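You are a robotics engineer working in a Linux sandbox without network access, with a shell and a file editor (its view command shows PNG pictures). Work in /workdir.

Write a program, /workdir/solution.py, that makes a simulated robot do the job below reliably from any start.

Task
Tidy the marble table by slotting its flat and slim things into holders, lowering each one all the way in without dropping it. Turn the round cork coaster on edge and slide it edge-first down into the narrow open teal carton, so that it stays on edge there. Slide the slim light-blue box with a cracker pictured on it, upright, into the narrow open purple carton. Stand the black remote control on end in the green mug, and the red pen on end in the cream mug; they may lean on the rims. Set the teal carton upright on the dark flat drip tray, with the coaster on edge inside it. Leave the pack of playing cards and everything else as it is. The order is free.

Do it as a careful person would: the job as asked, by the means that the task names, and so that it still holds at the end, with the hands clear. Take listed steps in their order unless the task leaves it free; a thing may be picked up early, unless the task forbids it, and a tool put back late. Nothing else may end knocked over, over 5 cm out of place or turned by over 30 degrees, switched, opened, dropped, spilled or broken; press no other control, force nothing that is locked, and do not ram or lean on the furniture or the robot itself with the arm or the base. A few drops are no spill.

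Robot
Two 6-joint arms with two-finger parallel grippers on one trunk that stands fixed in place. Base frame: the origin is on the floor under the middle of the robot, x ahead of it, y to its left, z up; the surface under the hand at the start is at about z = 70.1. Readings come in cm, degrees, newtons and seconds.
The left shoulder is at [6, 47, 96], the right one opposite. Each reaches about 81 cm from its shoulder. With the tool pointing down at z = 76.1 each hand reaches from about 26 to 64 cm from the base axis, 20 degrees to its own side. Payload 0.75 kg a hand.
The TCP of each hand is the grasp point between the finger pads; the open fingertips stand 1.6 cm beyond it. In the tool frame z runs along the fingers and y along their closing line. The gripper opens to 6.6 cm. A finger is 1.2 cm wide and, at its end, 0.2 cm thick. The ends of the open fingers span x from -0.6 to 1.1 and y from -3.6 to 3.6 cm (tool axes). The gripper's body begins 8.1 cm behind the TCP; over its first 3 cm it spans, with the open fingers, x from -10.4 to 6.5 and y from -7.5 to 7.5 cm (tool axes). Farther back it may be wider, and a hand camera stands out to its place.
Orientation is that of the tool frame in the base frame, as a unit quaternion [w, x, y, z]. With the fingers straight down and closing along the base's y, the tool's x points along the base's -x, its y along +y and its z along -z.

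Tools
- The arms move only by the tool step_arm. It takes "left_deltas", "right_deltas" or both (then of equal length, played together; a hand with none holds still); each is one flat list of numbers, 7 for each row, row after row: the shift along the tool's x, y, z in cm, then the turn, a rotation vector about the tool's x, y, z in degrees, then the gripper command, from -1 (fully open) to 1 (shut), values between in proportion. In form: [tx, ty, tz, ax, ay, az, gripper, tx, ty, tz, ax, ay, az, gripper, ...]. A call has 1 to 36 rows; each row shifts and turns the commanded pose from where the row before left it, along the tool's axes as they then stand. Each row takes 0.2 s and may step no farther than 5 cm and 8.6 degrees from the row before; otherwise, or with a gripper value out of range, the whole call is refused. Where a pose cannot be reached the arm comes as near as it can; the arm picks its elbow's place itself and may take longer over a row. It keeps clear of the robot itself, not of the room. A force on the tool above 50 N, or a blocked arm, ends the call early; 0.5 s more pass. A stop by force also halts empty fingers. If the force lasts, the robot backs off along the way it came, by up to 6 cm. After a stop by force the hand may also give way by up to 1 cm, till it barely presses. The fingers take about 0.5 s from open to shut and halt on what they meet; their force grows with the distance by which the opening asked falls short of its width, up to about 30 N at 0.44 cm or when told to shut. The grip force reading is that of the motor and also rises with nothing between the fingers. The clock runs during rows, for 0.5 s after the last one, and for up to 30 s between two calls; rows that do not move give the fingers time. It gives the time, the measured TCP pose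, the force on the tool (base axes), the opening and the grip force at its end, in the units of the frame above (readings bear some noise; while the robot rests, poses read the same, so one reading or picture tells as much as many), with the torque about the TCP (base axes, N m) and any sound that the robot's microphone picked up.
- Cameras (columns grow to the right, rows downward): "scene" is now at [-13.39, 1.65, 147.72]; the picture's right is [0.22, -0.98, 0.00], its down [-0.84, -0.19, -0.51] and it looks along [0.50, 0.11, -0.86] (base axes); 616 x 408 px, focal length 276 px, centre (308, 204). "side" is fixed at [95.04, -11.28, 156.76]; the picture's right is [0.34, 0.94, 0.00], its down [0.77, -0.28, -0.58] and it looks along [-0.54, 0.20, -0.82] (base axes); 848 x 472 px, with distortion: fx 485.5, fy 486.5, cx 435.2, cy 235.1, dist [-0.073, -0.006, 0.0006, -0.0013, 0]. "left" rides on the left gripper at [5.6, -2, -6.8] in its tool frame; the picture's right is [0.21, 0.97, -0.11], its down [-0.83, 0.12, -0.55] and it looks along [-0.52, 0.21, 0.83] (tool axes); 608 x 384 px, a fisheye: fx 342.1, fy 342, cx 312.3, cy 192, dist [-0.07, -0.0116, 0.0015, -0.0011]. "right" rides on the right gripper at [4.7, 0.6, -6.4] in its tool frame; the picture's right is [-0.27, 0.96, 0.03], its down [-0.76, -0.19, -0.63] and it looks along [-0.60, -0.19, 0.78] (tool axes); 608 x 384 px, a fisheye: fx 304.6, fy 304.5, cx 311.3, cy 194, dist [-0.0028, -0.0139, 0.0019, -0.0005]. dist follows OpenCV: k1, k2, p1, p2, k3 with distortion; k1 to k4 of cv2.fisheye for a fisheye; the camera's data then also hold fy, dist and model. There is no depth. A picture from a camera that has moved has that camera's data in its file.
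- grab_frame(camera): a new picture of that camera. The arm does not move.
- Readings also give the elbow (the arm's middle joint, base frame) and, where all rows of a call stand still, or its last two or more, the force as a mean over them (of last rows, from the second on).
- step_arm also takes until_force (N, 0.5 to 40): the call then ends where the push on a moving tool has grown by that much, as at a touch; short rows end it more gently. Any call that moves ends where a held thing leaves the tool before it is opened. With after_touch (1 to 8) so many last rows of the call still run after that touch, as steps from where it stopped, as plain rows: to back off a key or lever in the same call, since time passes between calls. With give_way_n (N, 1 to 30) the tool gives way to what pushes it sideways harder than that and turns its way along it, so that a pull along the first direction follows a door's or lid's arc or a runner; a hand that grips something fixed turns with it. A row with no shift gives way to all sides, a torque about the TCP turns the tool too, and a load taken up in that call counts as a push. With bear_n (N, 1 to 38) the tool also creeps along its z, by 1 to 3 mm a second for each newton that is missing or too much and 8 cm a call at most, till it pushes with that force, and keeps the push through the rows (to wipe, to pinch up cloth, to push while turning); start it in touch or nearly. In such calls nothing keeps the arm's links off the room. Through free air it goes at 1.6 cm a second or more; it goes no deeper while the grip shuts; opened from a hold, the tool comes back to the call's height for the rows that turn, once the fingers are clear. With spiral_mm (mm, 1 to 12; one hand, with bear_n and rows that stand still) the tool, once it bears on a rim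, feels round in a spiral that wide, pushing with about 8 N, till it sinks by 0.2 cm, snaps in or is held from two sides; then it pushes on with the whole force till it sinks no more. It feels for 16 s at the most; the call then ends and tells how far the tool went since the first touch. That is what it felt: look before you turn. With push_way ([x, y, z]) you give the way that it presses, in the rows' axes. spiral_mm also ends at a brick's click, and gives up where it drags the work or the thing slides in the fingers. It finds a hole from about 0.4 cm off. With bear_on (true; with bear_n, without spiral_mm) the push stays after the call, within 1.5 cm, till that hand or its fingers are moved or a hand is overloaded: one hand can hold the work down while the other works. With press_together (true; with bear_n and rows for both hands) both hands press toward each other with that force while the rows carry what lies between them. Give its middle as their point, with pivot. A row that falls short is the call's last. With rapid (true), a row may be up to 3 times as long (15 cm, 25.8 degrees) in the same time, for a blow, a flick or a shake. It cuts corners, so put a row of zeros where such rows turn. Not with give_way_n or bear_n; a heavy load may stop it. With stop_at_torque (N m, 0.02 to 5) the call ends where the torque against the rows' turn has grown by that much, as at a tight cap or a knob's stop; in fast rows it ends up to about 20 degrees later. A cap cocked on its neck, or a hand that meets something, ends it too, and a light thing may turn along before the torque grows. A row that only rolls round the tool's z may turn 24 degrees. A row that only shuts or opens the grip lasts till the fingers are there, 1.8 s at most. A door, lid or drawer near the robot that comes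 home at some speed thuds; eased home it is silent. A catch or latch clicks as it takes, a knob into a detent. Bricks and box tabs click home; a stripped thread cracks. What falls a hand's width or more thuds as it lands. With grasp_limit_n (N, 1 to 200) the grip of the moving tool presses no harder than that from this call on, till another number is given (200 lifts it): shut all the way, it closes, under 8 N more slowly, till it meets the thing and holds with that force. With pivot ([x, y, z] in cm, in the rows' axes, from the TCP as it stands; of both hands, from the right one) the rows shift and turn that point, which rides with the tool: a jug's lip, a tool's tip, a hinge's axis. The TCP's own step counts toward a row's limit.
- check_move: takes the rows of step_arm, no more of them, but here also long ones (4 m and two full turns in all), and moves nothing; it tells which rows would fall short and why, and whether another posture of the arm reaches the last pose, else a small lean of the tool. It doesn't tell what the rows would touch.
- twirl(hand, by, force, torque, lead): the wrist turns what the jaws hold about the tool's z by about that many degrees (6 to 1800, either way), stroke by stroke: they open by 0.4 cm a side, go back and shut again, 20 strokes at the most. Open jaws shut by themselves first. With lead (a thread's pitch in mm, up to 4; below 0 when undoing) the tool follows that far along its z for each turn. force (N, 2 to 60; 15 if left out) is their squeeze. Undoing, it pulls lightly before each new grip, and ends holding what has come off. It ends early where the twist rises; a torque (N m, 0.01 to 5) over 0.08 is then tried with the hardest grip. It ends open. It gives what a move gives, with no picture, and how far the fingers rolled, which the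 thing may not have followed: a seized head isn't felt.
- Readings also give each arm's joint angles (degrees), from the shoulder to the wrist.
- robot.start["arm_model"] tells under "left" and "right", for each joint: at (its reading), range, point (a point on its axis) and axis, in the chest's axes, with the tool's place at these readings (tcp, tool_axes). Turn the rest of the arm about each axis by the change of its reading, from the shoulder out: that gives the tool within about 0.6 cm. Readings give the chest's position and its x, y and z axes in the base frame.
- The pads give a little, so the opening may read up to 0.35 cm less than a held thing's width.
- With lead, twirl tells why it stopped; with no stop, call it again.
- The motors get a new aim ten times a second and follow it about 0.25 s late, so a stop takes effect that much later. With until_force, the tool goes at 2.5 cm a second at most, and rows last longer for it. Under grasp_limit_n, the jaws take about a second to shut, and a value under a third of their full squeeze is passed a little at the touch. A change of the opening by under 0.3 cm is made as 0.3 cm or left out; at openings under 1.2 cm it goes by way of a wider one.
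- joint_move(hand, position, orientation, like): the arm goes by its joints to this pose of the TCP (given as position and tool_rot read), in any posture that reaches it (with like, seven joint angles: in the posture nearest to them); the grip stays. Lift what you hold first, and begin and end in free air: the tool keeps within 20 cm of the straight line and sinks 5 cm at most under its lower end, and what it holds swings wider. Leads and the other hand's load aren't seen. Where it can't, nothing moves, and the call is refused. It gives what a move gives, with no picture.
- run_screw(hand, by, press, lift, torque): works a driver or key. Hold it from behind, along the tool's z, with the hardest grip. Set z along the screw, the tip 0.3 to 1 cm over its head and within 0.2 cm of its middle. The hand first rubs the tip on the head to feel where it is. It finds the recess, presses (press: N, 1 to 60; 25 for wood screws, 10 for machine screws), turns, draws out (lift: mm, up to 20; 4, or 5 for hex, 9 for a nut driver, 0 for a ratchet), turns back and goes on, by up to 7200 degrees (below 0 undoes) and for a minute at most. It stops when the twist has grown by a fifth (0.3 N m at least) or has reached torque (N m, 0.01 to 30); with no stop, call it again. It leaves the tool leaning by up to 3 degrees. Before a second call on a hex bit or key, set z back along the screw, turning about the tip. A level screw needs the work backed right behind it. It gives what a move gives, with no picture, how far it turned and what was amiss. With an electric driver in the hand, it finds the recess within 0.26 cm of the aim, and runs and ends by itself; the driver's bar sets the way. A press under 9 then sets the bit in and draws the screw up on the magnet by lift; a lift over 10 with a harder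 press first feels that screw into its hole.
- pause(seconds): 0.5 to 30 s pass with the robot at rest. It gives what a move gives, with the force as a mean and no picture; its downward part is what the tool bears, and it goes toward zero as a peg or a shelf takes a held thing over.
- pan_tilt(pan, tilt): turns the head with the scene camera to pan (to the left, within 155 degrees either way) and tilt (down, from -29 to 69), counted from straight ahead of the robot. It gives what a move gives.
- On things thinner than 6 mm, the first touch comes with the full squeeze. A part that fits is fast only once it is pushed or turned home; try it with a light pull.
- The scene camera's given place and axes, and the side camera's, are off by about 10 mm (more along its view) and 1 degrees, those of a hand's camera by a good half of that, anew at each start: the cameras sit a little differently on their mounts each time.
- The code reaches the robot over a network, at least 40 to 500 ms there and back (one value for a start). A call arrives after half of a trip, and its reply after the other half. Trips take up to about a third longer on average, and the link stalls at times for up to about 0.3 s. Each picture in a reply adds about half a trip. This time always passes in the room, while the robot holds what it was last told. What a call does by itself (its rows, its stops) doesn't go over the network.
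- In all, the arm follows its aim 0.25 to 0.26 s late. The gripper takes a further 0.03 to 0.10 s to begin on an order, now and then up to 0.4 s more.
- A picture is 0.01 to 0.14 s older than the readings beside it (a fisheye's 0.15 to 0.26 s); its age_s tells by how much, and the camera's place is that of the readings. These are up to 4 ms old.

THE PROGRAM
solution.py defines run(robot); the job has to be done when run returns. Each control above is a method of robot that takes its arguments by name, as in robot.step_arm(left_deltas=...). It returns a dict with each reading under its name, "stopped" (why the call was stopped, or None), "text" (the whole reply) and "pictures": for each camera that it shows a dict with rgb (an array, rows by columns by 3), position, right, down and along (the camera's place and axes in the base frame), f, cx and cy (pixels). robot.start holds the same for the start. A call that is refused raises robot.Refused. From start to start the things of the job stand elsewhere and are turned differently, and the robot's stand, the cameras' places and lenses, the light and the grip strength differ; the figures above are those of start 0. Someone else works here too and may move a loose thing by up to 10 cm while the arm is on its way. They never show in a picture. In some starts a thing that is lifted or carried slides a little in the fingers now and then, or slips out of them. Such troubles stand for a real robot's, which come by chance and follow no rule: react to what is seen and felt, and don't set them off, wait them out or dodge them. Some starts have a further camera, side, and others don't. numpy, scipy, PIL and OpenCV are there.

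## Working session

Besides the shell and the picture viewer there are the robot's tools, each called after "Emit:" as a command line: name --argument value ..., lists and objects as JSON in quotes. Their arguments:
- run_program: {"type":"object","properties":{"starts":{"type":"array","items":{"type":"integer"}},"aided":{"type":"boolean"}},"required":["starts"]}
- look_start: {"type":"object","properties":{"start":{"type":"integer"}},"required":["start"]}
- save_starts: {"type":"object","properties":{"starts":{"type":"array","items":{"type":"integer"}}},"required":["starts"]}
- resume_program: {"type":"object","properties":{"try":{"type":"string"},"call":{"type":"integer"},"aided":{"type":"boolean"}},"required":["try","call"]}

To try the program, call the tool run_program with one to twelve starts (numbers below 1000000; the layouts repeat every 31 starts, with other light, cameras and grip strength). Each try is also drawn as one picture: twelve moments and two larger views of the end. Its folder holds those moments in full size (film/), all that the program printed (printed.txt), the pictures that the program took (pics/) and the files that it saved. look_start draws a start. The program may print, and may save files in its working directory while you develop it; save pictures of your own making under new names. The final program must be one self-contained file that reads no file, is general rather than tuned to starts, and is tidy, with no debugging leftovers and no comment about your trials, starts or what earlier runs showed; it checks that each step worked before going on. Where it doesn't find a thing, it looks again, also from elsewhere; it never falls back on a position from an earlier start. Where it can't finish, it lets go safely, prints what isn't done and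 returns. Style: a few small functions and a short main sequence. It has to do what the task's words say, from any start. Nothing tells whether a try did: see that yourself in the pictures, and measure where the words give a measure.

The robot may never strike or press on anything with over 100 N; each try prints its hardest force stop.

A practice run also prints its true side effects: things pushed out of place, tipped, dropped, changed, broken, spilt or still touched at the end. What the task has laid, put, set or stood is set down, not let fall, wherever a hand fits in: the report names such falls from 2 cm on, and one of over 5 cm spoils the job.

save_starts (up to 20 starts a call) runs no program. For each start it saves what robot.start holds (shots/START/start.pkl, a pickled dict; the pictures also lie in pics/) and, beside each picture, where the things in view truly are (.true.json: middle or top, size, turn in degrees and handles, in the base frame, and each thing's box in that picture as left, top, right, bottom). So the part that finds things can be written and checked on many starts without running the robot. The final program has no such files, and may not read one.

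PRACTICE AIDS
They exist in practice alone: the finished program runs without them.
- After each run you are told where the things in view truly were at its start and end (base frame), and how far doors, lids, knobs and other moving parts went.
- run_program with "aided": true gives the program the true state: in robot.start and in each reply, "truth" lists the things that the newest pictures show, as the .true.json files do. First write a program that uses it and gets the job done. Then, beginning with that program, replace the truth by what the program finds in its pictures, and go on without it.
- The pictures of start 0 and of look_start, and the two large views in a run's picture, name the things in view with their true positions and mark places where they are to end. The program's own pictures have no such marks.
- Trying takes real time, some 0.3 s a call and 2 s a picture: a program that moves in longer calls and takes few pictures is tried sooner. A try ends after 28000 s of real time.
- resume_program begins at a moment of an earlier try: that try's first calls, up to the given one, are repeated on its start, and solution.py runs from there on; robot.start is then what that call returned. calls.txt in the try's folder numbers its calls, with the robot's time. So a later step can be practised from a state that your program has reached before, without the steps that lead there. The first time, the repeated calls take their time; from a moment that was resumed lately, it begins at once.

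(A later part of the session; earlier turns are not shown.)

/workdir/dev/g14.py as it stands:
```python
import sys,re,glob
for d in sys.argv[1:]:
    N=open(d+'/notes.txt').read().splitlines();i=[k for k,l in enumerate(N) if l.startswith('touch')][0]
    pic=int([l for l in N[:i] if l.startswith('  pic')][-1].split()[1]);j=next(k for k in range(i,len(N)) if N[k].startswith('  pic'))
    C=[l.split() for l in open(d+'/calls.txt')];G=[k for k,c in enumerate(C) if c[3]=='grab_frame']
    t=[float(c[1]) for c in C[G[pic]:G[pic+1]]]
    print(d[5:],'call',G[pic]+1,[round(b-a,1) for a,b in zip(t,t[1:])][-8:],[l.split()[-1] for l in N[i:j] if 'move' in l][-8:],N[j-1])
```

```bash
cd /workdir && cat src/h_jobs.py
```

```text
# ---------------------------------------------------------------- the job

HOVER = 4.5
ROUNDS, ATTEMPTS = 2, 8


def take_turn(arms, side):
    """The arm on this side, with the other one out of its way."""
    for arm in arms.values():
        if arm.side != side:
            arm.park()
    return arms[side]


def survey(world, arms, margin):
    """Look over the table with each hand's camera, to a margin beyond the things known so far."""
    ys = [world.middle(name)[Y] for name in world.known] or [-40, 40]
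    points = lattice([22, 68], [min(ys) - margin, max(ys) + margin], [world.table()] * 2, 5)
    weights = np.ones(len(points))
    for side in arms:
        arm = take_turn(arms, side)
        for _ in range(5):
            closeness = weights / (1 + (norm(points - SHOULDER[side], axis=1) / 60)**6)
            near = facing(side, closeness @ points / closeness.sum())
            weights *= 1 - 0.6 * arm.aim_at(points, near, 30, lambda eyes: weights)
            world.look(side)
    arm.park()
    world.look("scene")


def first_look(world):
    world.reply = world.robot.pan_tilt(pan=world.reply["head pan, tilt"][0], tilt=52)
    for camera in ("scene", *SHOULDER):
        world.look(camera)


def find(world, arms, name):
    """Look farther and farther afield for a thing whose place is not known."""
    if world.missing(name):
        world.look("scene")
    for margin in (10, 25, 40):
        if world.missing(name):
            survey(world, arms, margin)
            world.vain_searches[name] += 1
    del world.vain_searches[name]
    if world.missing(name):
        raise DeadEnd(f"the {name} is nowhere to be seen")


def points_round(world, names, count):
    """Points that take in these things with a margin."""
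    points = np.vstack([place(world.body(name), SHAPES[name].points) for name in names])
    return (points + 0.3 * (points - points.mean(0)))[::len(points) // count]


def inspect(world, arm, name, tool):
    """Look at a thing from near a tool pose, then from elsewhere, until it is seen."""
    whole = world.inside.get(name, name)
    points, room = points_round(world, [whole], 40), Room(world, whole, name)
    near, above = world.joints(arm.side, tool), facing(arm.side, world.middle(name))
    near = near if joint_room(near) > 0 else above
    for posture, freedom in ((near, 10), (near, 25), (above, 25)):
        arm.aim_at(points, posture, freedom, lambda eyes: 0.2 + room.in_sight(points, eyes))
        if name in world.look(arm.side):
            return
        world.look("scene")
    world.lose(name, world.pose(name))
    world.vain_searches[name] += 1
    raise Setback(f"the {name} is not where it was")


def confirm(world, arm, name, target):
    """Look that a thing has stayed where it was; gives whether it was seen, and how far the tool
    is from target()."""
    before = target()
    seen = world.look(arm.side)
    if world.held:
        seen |= world.look(OTHER[arm.side])
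    if not seen >= {name, *world.held}:
        seen |= world.look("scene")
    change = step_between(before, target())
    miss = step_between(world.tool(arm.side), target())
    NOTE("confirm", name, name in seen, change.round(1), miss.round(1))
    if name in world.lost or norm(change[:3]) > 2 or norm(change[3:]) > 10:
        raise Setback(f"the {name} or the load has shifted")
    return name in seen, norm(miss[:3]) + 0.05 * norm(miss[3:])


def home_in(world, arm, name, target):
    """Take the tool to target(), which is reckoned anew after each look at the named thing.
    The first time that it does not show from there, it is looked for from elsewhere."""
    arm.slide(target())
    for _ in range(3):
        arm.settle()
        seen, miss = confirm(world, arm, name, target)
        if not seen and name not in world.doubted:
            world.doubted.add(name)
            raise Setback(f"the {name} does not show where it should")
        arm.slide(target())
        if miss < 0.7:
            break
    world.doubted.discard(name)
    arm.settle()


def raised(tool, opening, height):
    """A pose this much higher, and far enough out for the hand to pass the platform."""
    return shift(overhang(place(tool, hand_points(opening))), 0, height) @ tool


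def reach_for(world, arm, name, approach, opening):
    """Bring the fingers down to a thing, to the pose approach in its axes."""
    def target():
        return world.pose(name) @ approach

    def hover():
        if name == "coaster":
            return target() @ shift(z=-BACK_OFF)
        return raised(target(), opening, HOVER)

    planned, arm.opening = target(), opening
    inspect(world, arm, name, raised(planned, opening, LIFT))
    change = step_between(planned, target())
    if norm(change[:3]) > 1 or norm(change[3:]) > 8:
        raise Setback(f"the {name} has been moved")
    above = raised(target(), opening, LIFT)
    arm.travel(world.joints(arm.side, above))
    arm.way_out = [hover(), shift(z=4) @ hover(), above]
    arm.slide(arm.way_out[1])
    confirm(world, arm, name, hover)
    home_in(world, arm, name, hover)
    arm.slide(target(), pace=0.6, free=False)
    if confirm(world, arm, name, target)[1] > 1.3:
        world.missed[name].append(approach)
        raise Setback(f"the fingers did not get to the {name}")


def check_grip(world, arm, name):
    """Make sure that a thing is still between the fingers."""
    if name in world.held and not arm.grips(JOBS[name].width):
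        resting = arm.taken_from[0]
        world.lose(name, shift(*(world.pose(name) - resting)[:2, 3]) @ resting)
    if name not in world.held:
        raise Setback(f"the {name} slipped out of the fingers")


def pick(world, arm, name, plan):
    """Grasp a thing and lift it. The coaster is raised as the fingers level it, and a hand that
    leans sideways sinks as its lower finger closes."""
    job = JOBS[name]
    reach_for(world, arm, name, plan.approach, job.opening)
    tool = world.tool(arm.side, q=arm.wanted)
    upright = abs(tool[Z, Y])
    rise = (5.8 * np.tan(np.arccos(upright)) if name == "coaster"
            else -upright * (job.opening - job.width) / 2)
    if name == "cracker box":
        arm.pinch(job.width * world.size(name), job.force)
    else:
        arm.opening = 0.0
        with suppress(Setback):
            arm.slide(shift(z=rise) @ tool, pace=0.5, free=False, grasp_limit_n=job.force)
        arm.grip(0.0)
    if not arm.grips(job.width) or arm.width() > 1.1 * job.width + 0.7:
        arm.slide(tool, pace=0.5, free=False)
        arm.grip(job.opening)
        world.missed[name].append(plan.approach)
        raise Setback(f"the fingers missed the {name}")
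    x, _, z = (inv(world.tool(arm.side)) @ world.pose(name) @ plan.hold)[:3, 3]
    short = np.eye(4) if name == "coaster" else shift(x, 0, z)
    arm.taken_from = world.pose(name), tool, rise
    world.put(name, world.tool(arm.side) @ short @ inv(plan.hold), IN_GRIP, arm.side)
    NOTE(world.look(arm.side))
    out = overhang(np.r_[place(world.body(name), SHAPES[name].corners), place(tool, hand_points(job.width))])
    arm.way_out = [shift(out, 0, height) @ tool for height in (rise + 1, LIFT)]
    arm.withdraw()
    check_grip(world, arm, name)
    world.look(arm.side)


def push(world, arm, name, plan):
    """Slide a thing over the table with the shut fingers, and look where it has got to."""
    reach_for(world, arm, name, plan.approach, 0.0)
    end = world.pose(name) @ plan.end
    arm.way_out = [raised(end, 0.0, LIFT)]
    arm.slide(end, pace=0.4, free=False)
    world.put(name, plan.outcome, UNPLACED)
    arm.withdraw()
    inspect(world, arm, name, world.tool(arm.side))


def present_hold(world, name):
    return inv(world.pose(name)) @ world.tool(world.held[name])


def let_go(world, arm, name, pose, holder=None, sink=0.0):
    """Open the fingers round a thing, sinking meanwhile, so that it comes to rest in this pose;
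    then take the hand clear and see that the thing stays."""
    check_grip(world, arm, name)
    tool = shift(z=-sink) @ world.tool(arm.side, q=arm.wanted)
    world.put(name, pose, IN_HOLDER, holder)
    back = tool @ shift(z=-BACK_OFF)
    arm.way_out = [back, shift(z=min(JOBS[name].depth, 6)) @ back]
    arm.opening = JOBS[name].opening if sink else min(arm.width() + 2.4, OPEN)
    arm.slide(tool, pace=0.5, free=False)
    arm.unwedge()
    arm.withdraw()
    if name not in world.look(OTHER[arm.side]) and name not in world.look("scene"):
        inspect(world, arm, name, shift(z=LIFT) @ tool)


def set_down(world, arm, name, pose, tool, sink=0.0):
    """Leave a held thing in a pose outside the holders; tool is the pose of the opened hand.
    The fingertips stay just off the table, so that they can open freely."""
    fingertips = place(tool, hand_points(JOBS[name].opening))[:, Z].min()
    tool = shift(z=max(world.table() + 0.5 - fingertips, 0)) @ tool
    arm.travel(world.joints(arm.side, shift(z=LIFT) @ tool))
    arm.way_out = [shift(z=LIFT) @ tool]
    arm.slide(shift(z=sink + 2.5) @ tool)
    arm.settle()
    with suppress(Setback):
        arm.slide(shift(z=sink) @ tool, pace=0.4, free=False)
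    let_go(world, arm, name, pose, sink=sink)


def put_back(world, arms):
    """Return whatever is held to where it was taken from; its grasp counts as a missed one."""
    for name, side in 3 * list(world.held.items()):
        if name in world.held:
            pose, tool, sink = arms[side].taken_from
            world.missed[name].append(inv(pose) @ tool)
            with suppress(Setback):
                set_down(world, take_turn(arms, side), name, pose, tool, sink)


def best_seat(world, name):
    """The pose in its holder's axes in which the held thing is best set."""
    room = Room(world, name)
    goals, cost = goals_for(world, room, name)
    cost += setting_cost(room, name, world.held[name], goals @ present_hold(world, name))
    if np.isinf(cost.min()):
        raise BadHold(f"the {name} cannot be put in as it is held")
    return inv(world.pose(HOLDER[name])) @ goals[cost.argmin()]


def slot_in(world, arms, name):
    """Lower a held thing all the way into its holder, with the other hand watching, and let go."""
    arm = take_turn(arms, world.held[name])
    holder, depth = HOLDER[name], JOBS[name].depth

    def seated(height=0.0):
        return shift(z=height) @ world.pose(holder) @ seat @ present_hold(world, name)

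    seat = best_seat(world, name)
    inspect(world, arm, holder, seated(depth + 5))
    seat = best_seat(world, name)
    arm.travel(world.joints(arm.side, seated(depth + 5)))
    arm.way_out = [seated(depth + 5)]
    check_grip(world, arm, name)
    arms[OTHER[arm.side]].watch(points_round(world, [name, holder], 24))
    confirm(world, arm, holder, seated)
    if norm(step_between(arm.way_out[0], seated(depth + 5)) / [2, 2, 2, 8, 8, 8]) > 1:
        raise Setback(f"the {name} or the {holder} has shifted")
    home_in(world, arm, holder, lambda: seated(depth + 1.5))
    arm.way_out = [seated(depth + 1.5), seated(depth + 5)]
    for height in sorted({max(depth - 1.7, 1.2), 1.2}, reverse=True):
        arm.slide(seated(height), pace=0.6, free=False)
        confirm(world, arm, holder, seated)
        sinking = world.tool(arm.side)[Z, 3] - seated()[Z, 3]
        if sinking > height + 1.3:
            raise BadHold(f"the {name} caught on the {holder}")
    arm.slide(shift(z=-sinking) @ world.tool(arm.side), pace=0.3, free=False)
    let_go(world, arm, name, world.pose(name), None if holder == "tray" else holder)


def is_covered(world, holder):
    """Whether the coaster may still be lying on top of this holder."""
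    if holder != "purple carton":
        return False
    return "coaster" not in world.known or norm(world.middle("coaster") - world.middle(holder)) < 8


def advance(world, arms, name):
    """Make one move that brings a thing into its holder, or to where that can be done."""
    if set(world.held) - {name}:
        raise DeadEnd("a hand is not free")
    for needed in [name, HOLDER[name]] + ["purple carton"] * (name == "coaster"):
        find(world, arms, needed)
    if is_covered(world, HOLDER[name]):
        raise DeadEnd(f"the coaster still covers the {HOLDER[name]}")
    if name not in world.held:
        plan = make_plan(world, name)
        NOTE("PLAN", name, plan.side, round(plan.cost, 1), type(plan).__name__, getattr(plan, 'goal', None) is not None)
        if np.isinf(plan.cost):
            raise DeadEnd(f"there is no room to take the {name}")
        arm = take_turn(arms, plan.side)
        if isinstance(plan, Push):
            return push(world, arm, name, plan)
        pick(world, arm, name, plan)
        if plan.goal is not None:
            return set_down(world, arm, name, plan.goal, plan.goal @ present_hold(world, name))
    return slot_in(world, arms, name)


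def is_done(world, name):
    """Whether a thing was last seen within the tray's rim, or with its foot deep in its holder."""
    holder = HOLDER[name]
    if world.missing(name) or holder not in world.known or name in world.held:
        return False
    corners = place(inv(world.pose(holder)) @ world.body(name), SHAPES[name].corners)
    if holder == "tray":
        return (np.abs(corners[:, :2]) < [11.8, 7.8]).all()
    x, y, z = corners[corners[:, Z].argmin()]
    return z < 5.5 and SHAPES[holder].gap(np.array([x, y, 4])) < (name in world.inside)


def back_away(world, arms):
    """Take the hands out of tight places, and see what they still hold."""
    for arm in arms.values():
        with suppress(Setback):
            arm.withdraw()
    for name, side in list(world.held.items()):
        with suppress(Setback):
            check_grip(world, arms[side], name)


def stow(world, arms, name):
    """Bring a thing into its holder, beginning afresh after each setback; the hands end empty."""
    for _ in range(ATTEMPTS):
        if is_done(world, name):
            break
        try:
            advance(world, arms, name)
        except Setback as setback:
            print(f"Setback: {setback}.")
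            back_away(world, arms)
            if isinstance(setback, BadHold):
                put_back(world, arms)
            if isinstance(setback, DeadEnd):
                break
    put_back(world, arms)


def finish(world, arms):
    """Take the hands clear and tell what is left undone."""
    for arm in arms.values():
        with suppress(Setback):
            arm.park()
    world.look("scene")
    for name in JOBS:
        if not is_done(world, name):
            print(f"Not done: putting the {name} in its place, the {HOLDER[name]}.")


def run(robot):
    world = World(robot)
    arms = {side: Arm(world, side) for side in SHOULDER}
    first_look(world)
    with suppress(Setback):
        survey(world, arms, 15)
    for _ in range(ROUNDS):
        for name in JOBS:
            stow(world, arms, name)
    finish(world, arms)
```

```bash
cd /workdir && for r in runs/043_start* runs/044_start*; do echo -n "$r: "; grep ^touch $r/notes.txt | tail -6 | awk '{printf "%s:%s/%s%s  ", $2,$3,$4,($5=="None"?"":"!")}'; echo; done | sed 's/runs\///' | head -30
```

```text
043_start127: 3.827:3.78/0.4  3.802:3.78/0.0  3.777:3.81/0.3  3.752:3.81/0.5  3.727:3.74/0.3  3.702:3.6/4.3  
043_start132: 3.837:3.88/0.1  3.812:3.79/0.6  3.787:3.8/0.0  3.762:3.82/0.1  3.737:3.74/1.5  3.712:3.65/4.9  
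043_start135: 3.738:3.73/0.6  3.713:3.73/0.4  3.688:3.73/0.4  3.663:3.7/2.3  3.638:3.7/2.8  3.613:3.7/3.0  
043_start139: 3.931:3.98/0.2  3.906:3.89/0.3  3.881:3.89/0.3  3.856:3.89/0.4  3.831:3.84/0.7  3.806:3.72/5.6  
043_start141: 3.774:3.81/0.1  3.749:3.72/0.4  3.724:3.72/0.8  3.699:3.74/0.1  3.674:3.71/1.1  3.649:3.62/5.1  
043_start142: 3.837:3.86/0.0  3.812:3.81/0.9  3.787:3.83/0.5  3.762:3.81/1.1  3.737:3.81/2.5  3.712:3.67/21.6  
043_start143: 4.011:4.0/0.0  3.986:4.0/0.0  3.961:4.0/0.1  3.936:4.0/0.0  3.911:3.92/1.0  3.886:3.7/24.0  
043_start144: 4.021:4.05/0.3  3.996:4.05/0.2  3.971:3.96/0.6  3.946:3.96/0.5  3.921:3.9/0.6  3.896:3.81/3.0  
043_start145: 3.97:4.0/0.1  3.945:4.0/0.0  3.92:3.92/1.0  3.895:3.92/0.2  3.87:3.89/1.7  3.845:3.82/4.7  
043_start146: 3.917:3.89/0.1  3.892:3.89/0.6  3.867:3.89/0.3  3.842:3.83/1.2  3.817:3.86/0.4  3.792:3.83/2.9  
043_start147: 4.049:4.0/0.0  4.024:4.0/0.1  3.999:4.0/0.7  3.974:4.03/0.4  3.949:3.98/1.8  3.924:3.9/6.1  
043_start9: 3.849:3.89/0.3  3.824:3.78/0.2  3.799:3.81/0.7  3.774:3.81/0.2  3.749:3.72/0.2  3.724:3.61/3.0  
044_start148: 3.956:4.0/0.1  3.931:3.91/0.1  3.906:3.91/0.0  3.881:3.92/0.4  3.856:3.88/1.2  3.831:3.7/17.2  
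044_start149: 3.887:3.86/0.0  3.862:3.86/0.0  3.837:3.86/0.1  3.812:3.86/0.0  3.787:3.8/1.8  3.762:3.73/7.0  
044_start150: 3.793:3.81/0.1  3.768:3.81/0.3  3.743:3.78/2.4  3.718:3.78/2.5  3.693:3.78/2.5  3.668:3.78/3.4  
044_start151: 3.989:4.0/0.1  3.964:4.0/0.4  3.939:3.92/0.6  3.914:3.92/0.2  3.889:3.89/1.9  3.864:3.85/7.0  
044_start152: 3.902:3.9/0.6  3.877:3.9/0.1  3.852:3.9/0.7  3.827:3.81/0.5  3.802:3.81/0.4  3.777:3.68/4.3  
044_start153: 3.803:3.75/0.1  3.778:3.78/0.4  3.753:3.78/0.0  3.728:3.78/0.5  3.703:3.7/0.8  3.678:3.64/5.1  
044_start154: 4.012:4.03/0.5  3.987:4.03/0.9  3.962:3.97/1.0  3.937:3.97/0.9  3.912:3.94/1.5  3.887:3.84/6.0  
044_start155: 3.77:3.72/0.1  3.745:3.72/0.4  3.72:3.72/0.6  3.695:3.72/0.5  3.67:3.72/2.0  3.645:3.69/2.9  
044_start156: 3.997:4.03/0.7  3.972:3.96/1.4  3.947:4.0/0.6  3.922:3.96/2.0  3.897:3.92/2.6  3.872:3.92/3.3  
044_start157: 3.866:3.9/0.3  3.841:3.9/0.1  3.816:3.82/0.3  3.791:3.84/0.2  3.766:3.78/2.0  3.741:3.69/4.7  
044_start158: 3.67:3.72/0.0  3.645:3.61/0.0  3.62:3.64/0.5  3.595:3.64/0.5  3.57:3.58/1.4  3.545:3.53/6.8  
044_start159: 3.923:3.93/0.2  3.898:3.93/0.2  3.873:3.89/1.3  3.848:3.89/1.5  3.823:3.89/2.2  3.798:3.56/18.8  
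```

```bash
cd /workdir && python3 dev/g14.py runs/043_start132 runs/043_start127 runs/043_start9 runs/043_start139 runs/043_start143 runs/044_start148 runs/044_start159 | head -20
cat > solution.py <<'EOF'
import numpy as np
def run(robot):
    side='left' if robot.start['left_position'][2]<robot.start['right_position'][2] else 'right'
    def go(ws,**o):
        rows=[]
        for w in ws: rows+=[0,0,0,0,0,0,1-2*w/6.6]
        return robot.step_arm(**{side+'_deltas':[float(x) for x in rows]},**o)
    for lim in (4,4,4,4,10):
        out=[]
        for n in np.arange(3.95,3.76,-0.02):
            a=go([n+0.5]*2,grasp_limit_n=lim);r=go([n]*2,grasp_limit_n=lim)
            out.append(f"{n:.2f}:{r[side+'_width']}/{r[side+'_grip_force']:.0f}{'!'*bool(r['stopped'])}"+f"t{r['time_s']-a['time_s']:.1f}")
        print(lim,' '.join(out))
    go([6.6]*2)
EOF
```

```text
043_start132 call 135 [1.4, 1.5, 1.6, 1.2, 1.4, 1.5, 1.2, 1.4] ['4.3', '3.8', '4.3', '3.82', '4.21', '3.74', '4.25', '3.65'] touch 3.712 3.65 4.9 None
043_start127 call 133 [1.2, 1.4, 1.5, 1.5, 1.5, 1.3, 1.5, 1.2] ['4.3', '3.81', '4.3', '3.81', '4.2', '3.74', '4.23', '3.6'] touch 3.702 3.6 4.3 None
043_start9 call 137 [1.4, 1.1, 1.6, 1.2, 1.5, 1.0, 1.6, 1.1] ['4.28', '3.81', '4.31', '3.81', '4.2', '3.72', '4.23', '3.61'] touch 3.724 3.61 3.0 None
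043_start139 call 126 [1.7, 1.1, 1.7, 1.2, 1.5, 1.3, 1.7, 1.1] ['4.39', '3.89', '4.4', '3.89', '4.32', '3.84', '4.33', '3.72'] touch 3.806 3.72 5.6 None
043_start143 call 130 [1.1, 1.0, 1.2, 1.1, 1.2, 1.1, 1.0, 1.5] ['4.48', '4.0', '4.48', '4.0', '4.37', '3.92', '4.4', '3.7'] touch 3.886 3.7 24.0 None
044_start148 call 132 [1.2, 1.1, 1.7, 1.3, 1.2, 1.1, 1.5, 1.5] ['4.41', '3.91', '4.41', '3.92', '4.33', '3.88', '4.38', '3.7'] touch 3.831 3.7 17.2 None
044_start159 call 137 [1.0, 1.2, 1.1, 1.2, 1.0, 1.2, 1.6, 0.8] ['3.93', '4.36', '3.89', '4.32', '3.89', '4.29', '3.89', '4.29'] touch 3.798 3.56 18.8 None
```

Emit:
resume_program --try "044_start159" --call 161

```text
start 159: the program ran to its end; ended at 426 s after 101 calls; force stops 0; side effects: none; picture: runs/050_start159/film.png
truly, at the start (base frame, cm): remote control middle [27.8, 15.4, 72.2], turned 26.0 degrees; mug top [43.4, -7.7, 72.1], turned -79.0 degrees; pen middle [26.5, 42.7, 71.9], turned -112.0 degrees; mug top [55.7, 10.3, 72.1], turned 87.0 degrees; coaster middle [38.6, 51.7, 79.3], turned -89.0 degrees; tea carton top [38.3, 36.2, 71.7], turned -102.0 degrees; cracker box middle [42.9, 62.2, 77.7], turned -74.0 degrees; peppermint tea box middle [38.3, 36.2, 75.2], turned -102.0 degrees; drip tray middle [66.9, 40.1, 72.1], turned -87.0 degrees; berry tea box middle [38.6, 51.7, 75.2], turned 1.0 degrees; pack of cards middle [37.9, 18.7, 81.8], turned -89.0 degrees; mug middle [43.7, -9.5, 76.1], turned -79.0 degrees; mug middle [41.2, 18.7, 76.1], turned 1.0 degrees; mug middle [55.7, 12.1, 76.1], turned 87.0 degrees; crisp box middle [56.7, -11.4, 73.6], turned -83.0 degrees; embossed glass middle [51.9, 70.2, 76.6], turned 3.0 degrees
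truly, at the end (base frame, cm): remote control middle [27.8, 15.4, 72.2], turned 26.0 degrees; mug top [43.4, -7.7, 72.1], turned -79.0 degrees; pen middle [26.5, 42.7, 71.9], turned -112.0 degrees; mug top [55.7, 10.3, 72.1], turned 87.0 degrees; coaster middle [63.2, 38.4, 76.7], turned 143.0 degrees; tea carton top [65.1, 38.5, 72.0], turned -85.0 degrees; cracker box middle [42.8, 62.5, 77.7], turned -74.0 degrees; tea carton top [38.7, 51.5, 71.7], turned 2.0 degrees; peppermint tea box middle [65.1, 38.5, 75.5], turned -85.0 degrees; drip tray middle [66.9, 40.1, 72.1], turned -87.0 degrees; embossed glass middle [51.9, 70.2, 76.6], turned 3.0 degrees; berry tea box middle [38.7, 51.5, 75.2], turned 2.0 degrees; embossed glass middle [64.5, 59.5, 76.6], turned 53.0 degrees; embossed glass middle [49.2, 87.9, 76.6], turned -125.0 degrees; embossed glass middle [61.1, 86.2, 76.6], turned -69.0 degrees; embossed glass middle [74.1, 62.0, 76.6], turned 148.0 degrees
4 3.95:4.06/0t1.2 3.93:3.89/0t1.2 3.91:3.99/0t1.3 3.89:3.8/0t1.7 3.87:3.99/0t1.2 3.85:3.89/1t1.1 3.83:3.89/0t1.0 3.81:3.8/1t1.1 3.79:3.89/0t1.2 3.77:3.76/1t1.1
4 3.95:3.89/0t1.2 3.93:4.03/0t1.1 3.91:3.83/0t1.7 3.89:3.83/0t1.1 3.87:4.03/0t1.2 3.85:3.76/2t1.6 3.83:3.99/0t1.2 3.81:3.99/0t1.2 3.79:3.76/2t1.5 3.77:3.86/0t1.0
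4 3.95:3.86/0t1.1 3.93:4.06/0t1.0 3.91:3.99/0t1.1 3.89:3.8/1t1.7 3.87:3.99/0t1.0 3.85:3.99/0t1.1 3.83:3.99/0t1.2 3.81:3.8/1t1.1 3.79:3.76/1t1.0 3.77:3.73/2t1.6
4 3.95:3.86/1t1.0 3.93:4.06/0t1.6 3.91:4.06/0t1.0 3.89:3.8/0t1.7 3.87:3.8/0t1.7 3.85:3.8/0t1.0 3.83:3.99/0t1.1 3.81:3.89/0t1.0 3.79:3.89/0t1.1 3.77:3.76/1t1.2
10 3.95:4.06/0t1.1 3.93:4.06/0t1.2 3.91:4.06/0t1.2 3.89:3.96/0t1.2 3.87:3.83/0t1.1 3.85:3.83/0t1.2 3.83:3.93/0t1.2 3.81:3.93/0t1.1 3.79:3.93/0t1.2 3.77:3.83/0t1.1
```

```bash
cd /workdir && cat dev/g14.py; sed -n 128,136p runs/043_start127/calls.txt | cut -c1-200
cat > solution.py <<'EOF'
import numpy as np
def run(robot):
    side='left' if robot.start['left_position'][2]<robot.start['right_position'][2] else 'right'
    def go(ws,**o):
        rows=[]
        for w in ws: rows+=[0,0,0,0,0,0,1-2*w/6.6]
        return robot.step_arm(**{side+'_deltas':[float(x) for x in rows]},**o)
    for lim in (4,4,4,4):
        out=[]
        for n in np.arange(3.8,3.2,-0.04):
            a=go([n+0.5]*2,grasp_limit_n=lim);r=go([n]*3,grasp_limit_n=lim)
            out.append(f"{n:.2f}:{r[side+'_width']}/{r[side+'_grip_force']:.0f}{'!'*bool(r['stopped'])}")
            if r[side+'_grip_force']>2.8:
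                r=go([n]*10);out.append(f">{r[side+'_width']}/{r[side+'_grip_force']:.0f}");break
        print(lim,' '.join(out))
    go([6.6]*2)
EOF
```

```text
import sys,re,glob
for d in sys.argv[1:]:
    N=open(d+'/notes.txt').read().splitlines();i=[k for k,l in enumerate(N) if l.startswith('touch')][0]
    pic=int([l for l in N[:i] if l.startswith('  pic')][-1].split()[1]);j=next(k for k in range(i,len(N)) if N[k].startswith('  pic'))
    C=[l.split() for l in open(d+'/calls.txt')];G=[k for k,c in enumerate(C) if c[3]=='grab_frame']
    t=[float(c[1]) for c in C[G[pic]:G[pic+1]]]
    print(d[5:],'call',G[pic]+1,[round(b-a,1) for a,b in zip(t,t[1:])][-8:],[l.split()[-1] for l in N[i:j] if 'move' in l][-8:],N[j-1])
128 304.6 s step_arm
129 305.8 s step_arm
130 306.1 s grab_frame
131 308.1 s step_arm
132 310.7 s step_arm
133 311.0 s grab_frame
134 313.4 s step_arm
135 314.8 s step_arm
136 316.3 s step_arm
```

Emit:
resume_program --try "043_start127" --call 133

```text
start 127: the program ran to its end; ended at 385 s after 47 calls; force stops 0; side effects: none; picture: runs/051_start127/film.png
truly, at the start (base frame, cm): remote control middle [26.8, -12.9, 70.8], turned 178.0 degrees; pen middle [35.9, 8.3, 70.5], turned -106.0 degrees; coaster middle [44.1, 22.9, 77.6], turned -93.0 degrees; tea carton top [48.4, 4.5, 70.2], turned 79.0 degrees; cracker box middle [32.4, 32.3, 76.1], turned -88.0 degrees; tea carton top [44.1, 22.9, 70.2], turned -3.0 degrees; peppermint tea box middle [48.4, 4.5, 73.6], turned 79.0 degrees; drip tray middle [64.0, 10.2, 70.7], turned 84.0 degrees; pack of cards middle [41.0, -10.0, 80.5], turned -93.0 degrees; berry tea box middle [44.1, 22.9, 73.6], turned -3.0 degrees; mug middle [44.3, -10.2, 74.7], turned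 -3.0 degrees; mug middle [51.3, -19.9, 74.7], turned -13.0 degrees; embossed glass middle [67.5, 30.2, 75.4], turned -21.0 degrees; embossed glass middle [63.1, 45.4, 75.4], turned -75.0 degrees; mug middle [37.1, -36.2, 74.7], turned -173.0 degrees; embossed glass middle [52.5, 57.7, 75.4], turned -64.0 degrees
truly, at the end (base frame, cm): remote control middle [26.8, -12.9, 70.8], turned 178.0 degrees; pen middle [35.9, 8.3, 70.5], turned -106.0 degrees; coaster middle [62.1, 5.9, 75.1], turned -115.0 degrees; tea carton top [63.4, 7.1, 70.5], turned 120.0 degrees; cracker box middle [32.5, 32.4, 76.1], turned -88.0 degrees; tea carton top [44.1, 22.8, 70.2], turned -3.0 degrees; peppermint tea box middle [63.4, 7.1, 73.9], turned 120.0 degrees; drip tray middle [64.0, 10.2, 70.7], turned 84.0 degrees; berry tea box middle [44.1, 22.8, 73.6], turned -3.0 degrees; embossed glass middle [52.5, 57.7, 75.4], turned -64.0 degrees; embossed glass middle [63.1, 45.4, 75.4], turned -75.0 degrees; embossed glass middle [67.5, 30.2, 75.4], turned -21.0 degrees; embossed glass middle [68.9, 54.7, 75.4], turned -80.0 degrees; pack of cards middle [41.0, -10.0, 80.5], turned -93.0 degrees; mug middle [44.3, -10.2, 74.7], turned -3.0 degrees
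4 3.80:3.78/0 3.76:3.88/1 3.72:3.78/0 3.68:3.78/0 3.64:3.78/0 3.60:3.6/5! >3.6/5
4 3.80:3.88/0 3.76:3.74/1 3.72:3.81/0 3.68:3.6/5 >3.6/4
4 3.80:3.74/1 3.76:3.92/0 3.72:3.71/2 3.68:3.81/0 3.64:3.6/4 >3.6/5
4 3.80:3.71/0 3.76:3.92/0 3.72:3.67/1 3.68:3.81/0 3.64:3.81/0 3.60:3.6/4 >3.6/4
```

```bash
cd /workdir && cat > solution.py <<'EOF'
import numpy as np
def run(robot):
    side='left' if robot.start['left_position'][2]<robot.start['right_position'][2] else 'right'
    def go(ws,**o):
        rows=[]
        for w in ws: rows+=[0,0,0,0,0,0,1-2*w/6.6]
        return robot.step_arm(**{side+'_deltas':[float(x) for x in rows]},**o)
    out=[]
    for k in range(24):
        for n in np.arange(4.0-0.003*k,3.0,-0.05):
            a=go([n+0.5]*2,grasp_limit_n=4);r=go([n]*2,grasp_limit_n=4)
            if r[side+'_grip_force']>2.8:
                out.append(f"{n:.2f}:{r[side+'_width']}/{r[side+'_grip_force']:.0f}{'!'*bool(r['stopped'])}")
                r=go([n]*10);out[-1]+=(f">{r[side+'_width']}/{r[side+'_grip_force']:.0f}");break
    print(' '.join(out))
    go([6.6]*2)
EOF
```

```text
(no output)
```

Emit:
resume_program --try "043_start127" --call 133

```text
start 127: the program ran to its end; ended at 1530 s after 901 calls; force stops 0; side effects: crackers box broken; picture: runs/052_start127/film.png
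truly, at the start (base frame, cm): remote control middle [26.8, -12.9, 70.8], turned 178.0 degrees; pen middle [35.9, 8.3, 70.5], turned -106.0 degrees; coaster middle [44.1, 22.9, 77.6], turned -93.0 degrees; tea carton top [48.4, 4.5, 70.2], turned 79.0 degrees; cracker box middle [32.4, 32.3, 76.1], turned -88.0 degrees; tea carton top [44.1, 22.9, 70.2], turned -3.0 degrees; peppermint tea box middle [48.4, 4.5, 73.6], turned 79.0 degrees; drip tray middle [64.0, 10.2, 70.7], turned 84.0 degrees; pack of cards middle [41.0, -10.0, 80.5], turned -93.0 degrees; berry tea box middle [44.1, 22.9, 73.6], turned -3.0 degrees; mug middle [44.3, -10.2, 74.7], turned -3.0 degrees; mug middle [51.3, -19.9, 74.7], turned -13.0 degrees; embossed glass middle [67.5, 30.2, 75.4], turned -21.0 degrees; embossed glass middle [63.1, 45.4, 75.4], turned -75.0 degrees; mug middle [37.1, -36.2, 74.7], turned -173.0 degrees; embossed glass middle [52.5, 57.7, 75.4], turned -64.0 degrees
truly, at the end (base frame, cm): remote control middle [26.8, -12.9, 70.8], turned 178.0 degrees; pen middle [35.9, 8.3, 70.5], turned -106.0 degrees; coaster middle [62.1, 5.9, 75.1], turned -115.0 degrees; tea carton top [63.4, 7.1, 70.5], turned 120.0 degrees; cracker box middle [32.4, 32.4, 76.1], turned -88.0 degrees; tea carton top [44.1, 22.8, 70.2], turned -3.0 degrees; peppermint tea box middle [63.4, 7.1, 73.9], turned 120.0 degrees; drip tray middle [64.0, 10.2, 70.7], turned 84.0 degrees; berry tea box middle [44.1, 22.8, 73.6], turned -3.0 degrees; embossed glass middle [52.5, 57.7, 75.4], turned -64.0 degrees; embossed glass middle [63.1, 45.4, 75.4], turned -75.0 degrees; embossed glass middle [67.5, 30.2, 75.4], turned -21.0 degrees; embossed glass middle [68.9, 54.7, 75.4], turned -80.0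 degrees; pack of cards middle [41.0, -10.0, 80.5], turned -93.0 degrees; mug middle [44.3, -10.2, 74.7], turned -3.0 degrees
3.65:3.64/3>3.64/3 3.65:3.6/5>3.6/4
```

Emit:
resume_program --try "043_start9" --call 137

```text
start 9: the program ran to its end; ended at 1217 s after 817 calls; force stops 0; side effects: crackers box broken; picture: runs/053_start9/film.png
truly, at the start (base frame, cm): remote control middle [31.7, -11.7, 70.4], turned -170.0 degrees; mug top [38.4, -29.5, 70.2], turned 91.0 degrees; pen middle [28.3, 15.6, 70.0], turned -78.0 degrees; mug top [56.9, -15.1, 70.2], turned 118.0 degrees; coaster middle [41.6, 23.8, 77.2], turned -90.0 degrees; tea carton top [47.0, 9.4, 69.8], turned -85.0 degrees; cracker box middle [38.8, 39.4, 75.7], turned -135.0 degrees; tea carton top [41.6, 23.8, 69.8], turned 0.0 degrees; peppermint tea box middle [47.0, 9.4, 73.2], turned -85.0 degrees; drip tray middle [60.7, 10.3, 70.3], turned -87.0 degrees; pack of cards middle [40.3, -9.2, 79.9], turned -90.0 degrees; berry tea box middle [41.6, 23.8, 73.2], turned 0.0 degrees; mug middle [43.6, -9.2, 74.3], turned 0.0 degrees; embossed glass middle [52.4, 43.0, 74.9], turned -16.0 degrees; embossed glass middle [62.6, 30.1, 74.9], turned -2.0 degrees; mug middle [56.1, -13.5, 74.3], turned 118.0 degrees
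truly, at the end (base frame, cm): remote control middle [31.7, -11.7, 70.4], turned -170.0 degrees; mug top [38.4, -29.5, 70.2], turned 91.0 degrees; pen middle [28.3, 15.6, 70.0], turned -78.0 degrees; mug top [56.9, -15.1, 70.2], turned 118.0 degrees; coaster middle [57.2, 13.2, 74.8], turned 178.0 degrees; tea carton top [59.1, 13.4, 70.1], turned -85.0 degrees; cracker box middle [38.8, 39.4, 75.7], turned -135.0 degrees; peppermint tea box middle [59.1, 13.4, 73.5], turned -85.0 degrees; drip tray middle [60.7, 10.3, 70.3], turned -87.0 degrees; embossed glass middle [52.4, 43.0, 74.9], turned -16.0 degrees; berry tea box middle [41.5, 23.5, 73.2], turned 0.0 degrees; embossed glass middle [48.7, 58.7, 74.9], turned -130.0 degrees; embossed glass middle [62.6, 30.1, 74.9], turned -2.0 degrees; embossed glass middle [63.1, 56.9, 74.9], turned -104.0 degrees; embossed glass middle [78.0, 33.9, 74.9], turned 97.0 degrees; embossed glass middle [76.2, 51.8, 74.9], turned 67.0 degrees
3.60:3.61/4>3.61/4 3.70:3.61/3>3.61/4 3.59:3.64/3>3.64/3 3.59:3.61/4>3.61/3 3.59:3.61/4>3.61/3 3.59:3.61/4>3.61/4
```

Emit:
resume_program --try "043_start142" --call 132

```text
start 142: the program ran to its end; ended at 682 s after 317 calls; force stops 0; side effects: none; picture: runs/054_start142/film.png
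truly, at the start (base frame, cm): remote control middle [25.4, -12.0, 71.5], turned -5.0 degrees; mug top [31.7, -34.6, 71.4], turned -12.0 degrees; pen middle [31.4, 18.9, 71.2], turned -39.0 degrees; mug top [52.7, -10.6, 71.4], turned 106.0 degrees; coaster middle [41.6, 27.9, 78.4], turned -94.0 degrees; tea carton top [33.1, 8.0, 71.0], turned -2.0 degrees; cracker box middle [39.8, 53.4, 76.9], turned -88.0 degrees; tea carton top [41.6, 27.9, 71.0], turned -4.0 degrees; peppermint tea box middle [33.1, 8.0, 74.4], turned -2.0 degrees; drip tray middle [65.3, 14.6, 71.4], turned 82.0 degrees; pack of cards middle [37.6, -4.9, 81.1], turned -94.0 degrees; mug middle [40.9, -5.1, 75.4], turned -4.0 degrees; mug middle [52.2, -8.9, 75.4], turned 106.0 degrees; berry tea box middle [41.6, 27.9, 74.4], turned -4.0 degrees; embossed glass middle [57.1, 47.1, 76.1], turned 30.0 degrees; folded paper middle [63.4, -12.6, 71.2], its own corners [[63.8, -6.3, 72.0], [62.2, -18.8, 70.7], [63.0, -18.9, 70.7], [64.4, -6.3, 72.0]], 100% lying open
truly, at the end (base frame, cm): remote control middle [25.4, -12.0, 71.5], turned -5.0 degrees; mug top [31.7, -34.6, 71.4], turned -12.0 degrees; pen middle [31.4, 18.9, 71.2], turned -39.0 degrees; coaster middle [63.3, 12.8, 75.9], turned 162.0 degrees; tea carton top [65.0, 13.1, 71.3], turned 105.0 degrees; cracker box middle [39.7, 53.3, 76.9], turned -88.0 degrees; tea carton top [41.6, 27.6, 71.0], turned -5.0 degrees; peppermint tea box middle [65.0, 13.1, 74.7], turned 105.0 degrees; drip tray middle [65.3, 14.6, 71.4], turned 82.0 degrees; embossed glass middle [57.1, 47.1, 76.1], turned 30.0 degrees; embossed glass middle [55.1, 65.2, 76.1], turned -126.0 degrees; berry tea box middle [41.6, 27.6, 74.4], turned -5.0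 degrees; embossed glass middle [66.5, 58.3, 76.1], turned -59.0 degrees; embossed glass middle [64.5, 35.0, 76.1], turned 10.0 degrees; embossed glass middle [74.4, 50.6, 76.1], turned 46.0 degrees; embossed glass middle [78.0, 34.2, 76.1], turned 95.0 degrees
3.70:3.78/4>3.78/4 3.75:3.81/3>3.78/3 3.69:3.81/3>3.81/3 3.69:3.78/3>3.78/3 3.69:3.78/4>3.78/4 3.79:3.81/3>3.81/2 3.68:3.78/5>3.78/5 3.73:3.78/3>3.78/3 3.68:3.78/3>3.78/4 3.72:3.78/4>3.78/5 3.62:3.78/5>3.78/5 3.72:3.81/4!>3.81/3 3.71:3.78/4>3.78/5 3.66:3.78/5>3.78/5 3.76:3.67/22!>3.67/22 3.71:3.78/4>3.78/3 3.70:3.78/4>3.78/4 3.70:3.78/4>3.78/4 3.70:3.78/4>3.78/3 3.79:3.81/3>3.81/2 3.69:3.78/4>3.78/5 3.74:3.81/3>3.81/3 3.73:3.67/22!>3.67/22 3.73:3.7/22>3.67/21
```

```bash
cd /workdir && cat > solution.py <<'EOF'
import numpy as np
def run(robot):
    side='left' if robot.start['left_position'][2]<robot.start['right_position'][2] else 'right'
    def go(ws,**o):
        rows=[]
        for w in ws: rows+=[0,0,0,0,0,0,1-2*w/6.6]
        return robot.step_arm(**{side+'_deltas':[float(x) for x in rows]},**o)
    out=[];top=4.0;R=np.random.default_rng(1)
    for k in range(40):
        go([5.5]*2,grasp_limit_n=200)
        for n in np.arange(top-0.05*R.random(),3.3,-0.025):
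            a=go([n+0.5]*2);r=go([n]*2)
            if r[side+'_grip_force']>2.8:
                out.append(f"{n:.2f}:{r[side+'_width']}/{r[side+'_grip_force']:.0f}{'!'*bool(r['stopped'])}")
                r=go([n]*10);out[-1]+=(f">{r[side+'_grip_force']:.0f}");top=n+0.17;break
        else: break
    print(len(out),' '.join(out))
    go([6.6]*2)
EOF
```

```text
(no output)
```

Emit:
resume_program --try "043_start127" --call 133

```text
start 127: the program ran to its end; ended at 445 s after 88 calls; force stops 0; side effects: crackers box broken; picture: runs/055_start127/film.png
truly, at the start (base frame, cm): remote control middle [26.8, -12.9, 70.8], turned 178.0 degrees; pen middle [35.9, 8.3, 70.5], turned -106.0 degrees; coaster middle [44.1, 22.9, 77.6], turned -93.0 degrees; tea carton top [48.4, 4.5, 70.2], turned 79.0 degrees; cracker box middle [32.4, 32.3, 76.1], turned -88.0 degrees; tea carton top [44.1, 22.9, 70.2], turned -3.0 degrees; peppermint tea box middle [48.4, 4.5, 73.6], turned 79.0 degrees; drip tray middle [64.0, 10.2, 70.7], turned 84.0 degrees; pack of cards middle [41.0, -10.0, 80.5], turned -93.0 degrees; berry tea box middle [44.1, 22.9, 73.6], turned -3.0 degrees; mug middle [44.3, -10.2, 74.7], turned -3.0 degrees; mug middle [51.3, -19.9, 74.7], turned -13.0 degrees; embossed glass middle [67.5, 30.2, 75.4], turned -21.0 degrees; embossed glass middle [63.1, 45.4, 75.4], turned -75.0 degrees; mug middle [37.1, -36.2, 74.7], turned -173.0 degrees; embossed glass middle [52.5, 57.7, 75.4], turned -64.0 degrees
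truly, at the end (base frame, cm): remote control middle [26.8, -12.9, 70.8], turned 178.0 degrees; pen middle [35.9, 8.3, 70.5], turned -106.0 degrees; coaster middle [62.1, 5.9, 75.1], turned -115.0 degrees; tea carton top [63.4, 7.1, 70.5], turned 120.0 degrees; cracker box middle [32.4, 32.4, 76.1], turned -88.0 degrees; tea carton top [44.1, 22.8, 70.2], turned -3.0 degrees; peppermint tea box middle [63.4, 7.1, 73.9], turned 120.0 degrees; drip tray middle [64.0, 10.2, 70.7], turned 84.0 degrees; berry tea box middle [44.1, 22.8, 73.6], turned -3.0 degrees; embossed glass middle [52.5, 57.7, 75.4], turned -64.0 degrees; embossed glass middle [63.1, 45.4, 75.4], turned -75.0 degrees; embossed glass middle [67.5, 30.2, 75.4], turned -21.0 degrees; embossed glass middle [68.9, 54.7, 75.4], turned -80.0 degrees; pack of cards middle [41.0, -10.0, 80.5], turned -93.0 degrees; mug middle [44.3, -10.2, 74.7], turned -3.0 degrees
2 3.70:3.6/5>5 3.67:3.6/5>4
```

Emit:
resume_program --try "043_start9" --call 137

```text
start 9: the program ran to its end; ended at 663 s after 290 calls; force stops 0; side effects: crackers box broken; picture: runs/056_start9/film.png
truly, at the start (base frame, cm): remote control middle [31.7, -11.7, 70.4], turned -170.0 degrees; mug top [38.4, -29.5, 70.2], turned 91.0 degrees; pen middle [28.3, 15.6, 70.0], turned -78.0 degrees; mug top [56.9, -15.1, 70.2], turned 118.0 degrees; coaster middle [41.6, 23.8, 77.2], turned -90.0 degrees; tea carton top [47.0, 9.4, 69.8], turned -85.0 degrees; cracker box middle [38.8, 39.4, 75.7], turned -135.0 degrees; tea carton top [41.6, 23.8, 69.8], turned 0.0 degrees; peppermint tea box middle [47.0, 9.4, 73.2], turned -85.0 degrees; drip tray middle [60.7, 10.3, 70.3], turned -87.0 degrees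; pack of cards middle [40.3, -9.2, 79.9], turned -90.0 degrees; berry tea box middle [41.6, 23.8, 73.2], turned 0.0 degrees; mug middle [43.6, -9.2, 74.3], turned 0.0 degrees; embossed glass middle [52.4, 43.0, 74.9], turned -16.0 degrees; embossed glass middle [62.6, 30.1, 74.9], turned -2.0 degrees; mug middle [56.1, -13.5, 74.3], turned 118.0 degrees
truly, at the end (base frame, cm): remote control middle [31.7, -11.7, 70.4], turned -170.0 degrees; mug top [38.4, -29.5, 70.2], turned 91.0 degrees; pen middle [28.3, 15.6, 70.0], turned -78.0 degrees; mug top [56.9, -15.1, 70.2], turned 118.0 degrees; coaster middle [57.2, 13.2, 74.8], turned 178.0 degrees; tea carton top [59.1, 13.4, 70.1], turned -85.0 degrees; cracker box middle [38.8, 39.4, 75.7], turned -136.0 degrees; peppermint tea box middle [59.1, 13.4, 73.5], turned -85.0 degrees; drip tray middle [60.7, 10.3, 70.3], turned -87.0 degrees; embossed glass middle [52.4, 43.0, 74.9], turned -16.0 degrees; berry tea box middle [41.5, 23.5, 73.2], turned 0.0 degrees; embossed glass middle [48.7, 58.7, 74.9], turned -130.0 degrees; embossed glass middle [62.6, 30.1, 74.9], turned -2.0 degrees; embossed glass middle [63.1, 56.9, 74.9], turned -104.0 degrees; embossed glass middle [78.0, 33.9, 74.9], turned 97.0 degrees; embossed glass middle [76.2, 51.8, 74.9], turned 67.0 degrees
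15 3.70:3.61/3>4 3.72:3.61/3>3 3.68:3.61/4>3 3.36:3.28/4>4 3.36:3.28/3>4 3.36:3.28/4>3 3.36:3.28/4>4 3.36:3.28/4>3 3.33:3.25/4>4 3.32:3.25/4>4 3.36:3.28/4>4 3.33:3.25/4>4 3.33:3.25/3>4 3.36:3.28/3>3 3.34:3.25/4>4
```

```bash
cd /workdir && cat > dev/g15.py <<'EOF'
import glob,numpy as np
E=[]
for d in sorted(glob.glob('runs/0[34]*_start*')):
    try: T=[l.split() for l in open(d+'/notes.txt') if l.startswith('touch')]
    except: continue
    if len(T)<2: continue
    try: T=np.array([[float(x) for x in t[1:4]] for t in T])
    except: continue
    if abs(T[0,0]-T[1,0]-0.025)>0.002: continue
    k=np.argmax(T[:,2]>2.8) if (T[:,2]>2.8).any() else len(T)-1
    j=np.argmax(T[:,2]>1.15)
    est=T[0,0]-0.2
    E.append((est,T[j,0]))
    print(d[5:],'est %.2f touch-ask %.2f w %.2f f %.1f | end %.2f %.2f %.1f  diff %.2f'%(est,*T[j],*T[k],T[j,0]-est))
E=np.array(E);print((E[:,1]-E[:,0]).mean(),(E[:,1]-E[:,0]).std(),E.std(0),np.polyfit(E[:,0],E[:,1],1),np.corrcoef(E.T)[0,1])
EOF
python3 dev/g15.py | head -60
cat > solution.py <<'EOF'
import numpy as np
def run(robot):
    side='left' if robot.start['left_position'][2]<robot.start['right_position'][2] else 'right'
    def go(ws,**o):
        rows=[]
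        for w in ws: rows+=[0,0,0,0,0,0,1-2*w/6.6]
        return robot.step_arm(**{side+'_deltas':[float(x) for x in rows]},**o)
    out=[]
    for n in np.arange(3.56,2.9,-0.02):
        a=go([4.3]*2,grasp_limit_n=200);r=go([n]*2)
        out.append(f"{n:.2f}:{r[side+'_width']}/{r[side+'_grip_force']:.0f}{'!'*bool(r['stopped'])}")
        r=go([n]*10);out[-1]+=(f">{r[side+'_grip_force']:.0f}")
    print(len(out),' '.join(out))
    go([6.6]*2)
EOF
```

```text
043_start127 est 3.78 touch-ask 3.70 w 3.60 f 4.3 | end 3.70 3.60 4.3  diff -0.07
043_start132 est 3.84 touch-ask 3.74 w 3.74 f 1.5 | end 3.71 3.65 4.9  diff -0.10
043_start135 est 3.71 touch-ask 3.66 w 3.70 f 2.3 | end 3.61 3.70 3.0  diff -0.05
043_start139 est 3.81 touch-ask 3.81 w 3.72 f 5.6 | end 3.81 3.72 5.6  diff 0.00
043_start141 est 3.72 touch-ask 3.65 w 3.62 f 5.1 | end 3.65 3.62 5.1  diff -0.07
043_start142 est 3.81 touch-ask 3.74 w 3.81 f 2.5 | end 3.71 3.67 21.6  diff -0.07
043_start143 est 3.94 touch-ask 3.89 w 3.70 f 24.0 | end 3.89 3.70 24.0  diff -0.05
043_start144 est 3.95 touch-ask 3.90 w 3.81 f 3.0 | end 3.90 3.81 3.0  diff -0.05
043_start145 est 3.89 touch-ask 3.87 w 3.89 f 1.7 | end 3.85 3.82 4.7  diff -0.02
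043_start146 est 3.87 touch-ask 3.84 w 3.83 f 1.2 | end 3.79 3.83 2.9  diff -0.02
043_start147 est 3.95 touch-ask 3.95 w 3.98 f 1.8 | end 3.92 3.90 6.1  diff 0.00
043_start9 est 3.77 touch-ask 3.72 w 3.61 f 3.0 | end 3.72 3.61 3.0  diff -0.05
044_start148 est 3.91 touch-ask 3.86 w 3.88 f 1.2 | end 3.83 3.70 17.2  diff -0.05
044_start149 est 3.81 touch-ask 3.79 w 3.80 f 1.8 | end 3.76 3.73 7.0  diff -0.02
044_start150 est 3.79 touch-ask 3.77 w 3.78 f 1.9 | end 3.75 3.67 27.1  diff -0.02
044_start151 est 3.89 touch-ask 3.89 w 3.89 f 1.9 | end 3.86 3.85 7.0  diff -0.00
044_start152 est 3.85 touch-ask 3.78 w 3.68 f 4.3 | end 3.78 3.68 4.3  diff -0.07
044_start153 est 3.75 touch-ask 3.68 w 3.64 f 5.1 | end 3.68 3.64 5.1  diff -0.07
044_start154 est 3.99 touch-ask 3.91 w 3.94 f 1.5 | end 3.89 3.84 6.0  diff -0.08
044_start155 est 3.72 touch-ask 3.67 w 3.72 f 2.0 | end 3.65 3.69 2.9  diff -0.05
044_start156 est 3.97 touch-ask 3.97 w 3.96 f 1.4 | end 3.87 3.92 3.3  diff 0.00
044_start157 est 3.84 touch-ask 3.77 w 3.78 f 2.0 | end 3.74 3.69 4.7  diff -0.08
044_start158 est 3.77 touch-ask 3.73 w 3.75 f 1.4 | end 3.70 3.42 23.2  diff -0.05
044_start159 est 3.87 touch-ask 3.87 w 3.89 f 1.3 | end 3.80 3.56 18.8  diff 0.00
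-0.04479166666666647 0.029737713382541997 [0.0795468  0.09329776] [ 1.11792987 -0.49789296] 0.9531604800589071
```

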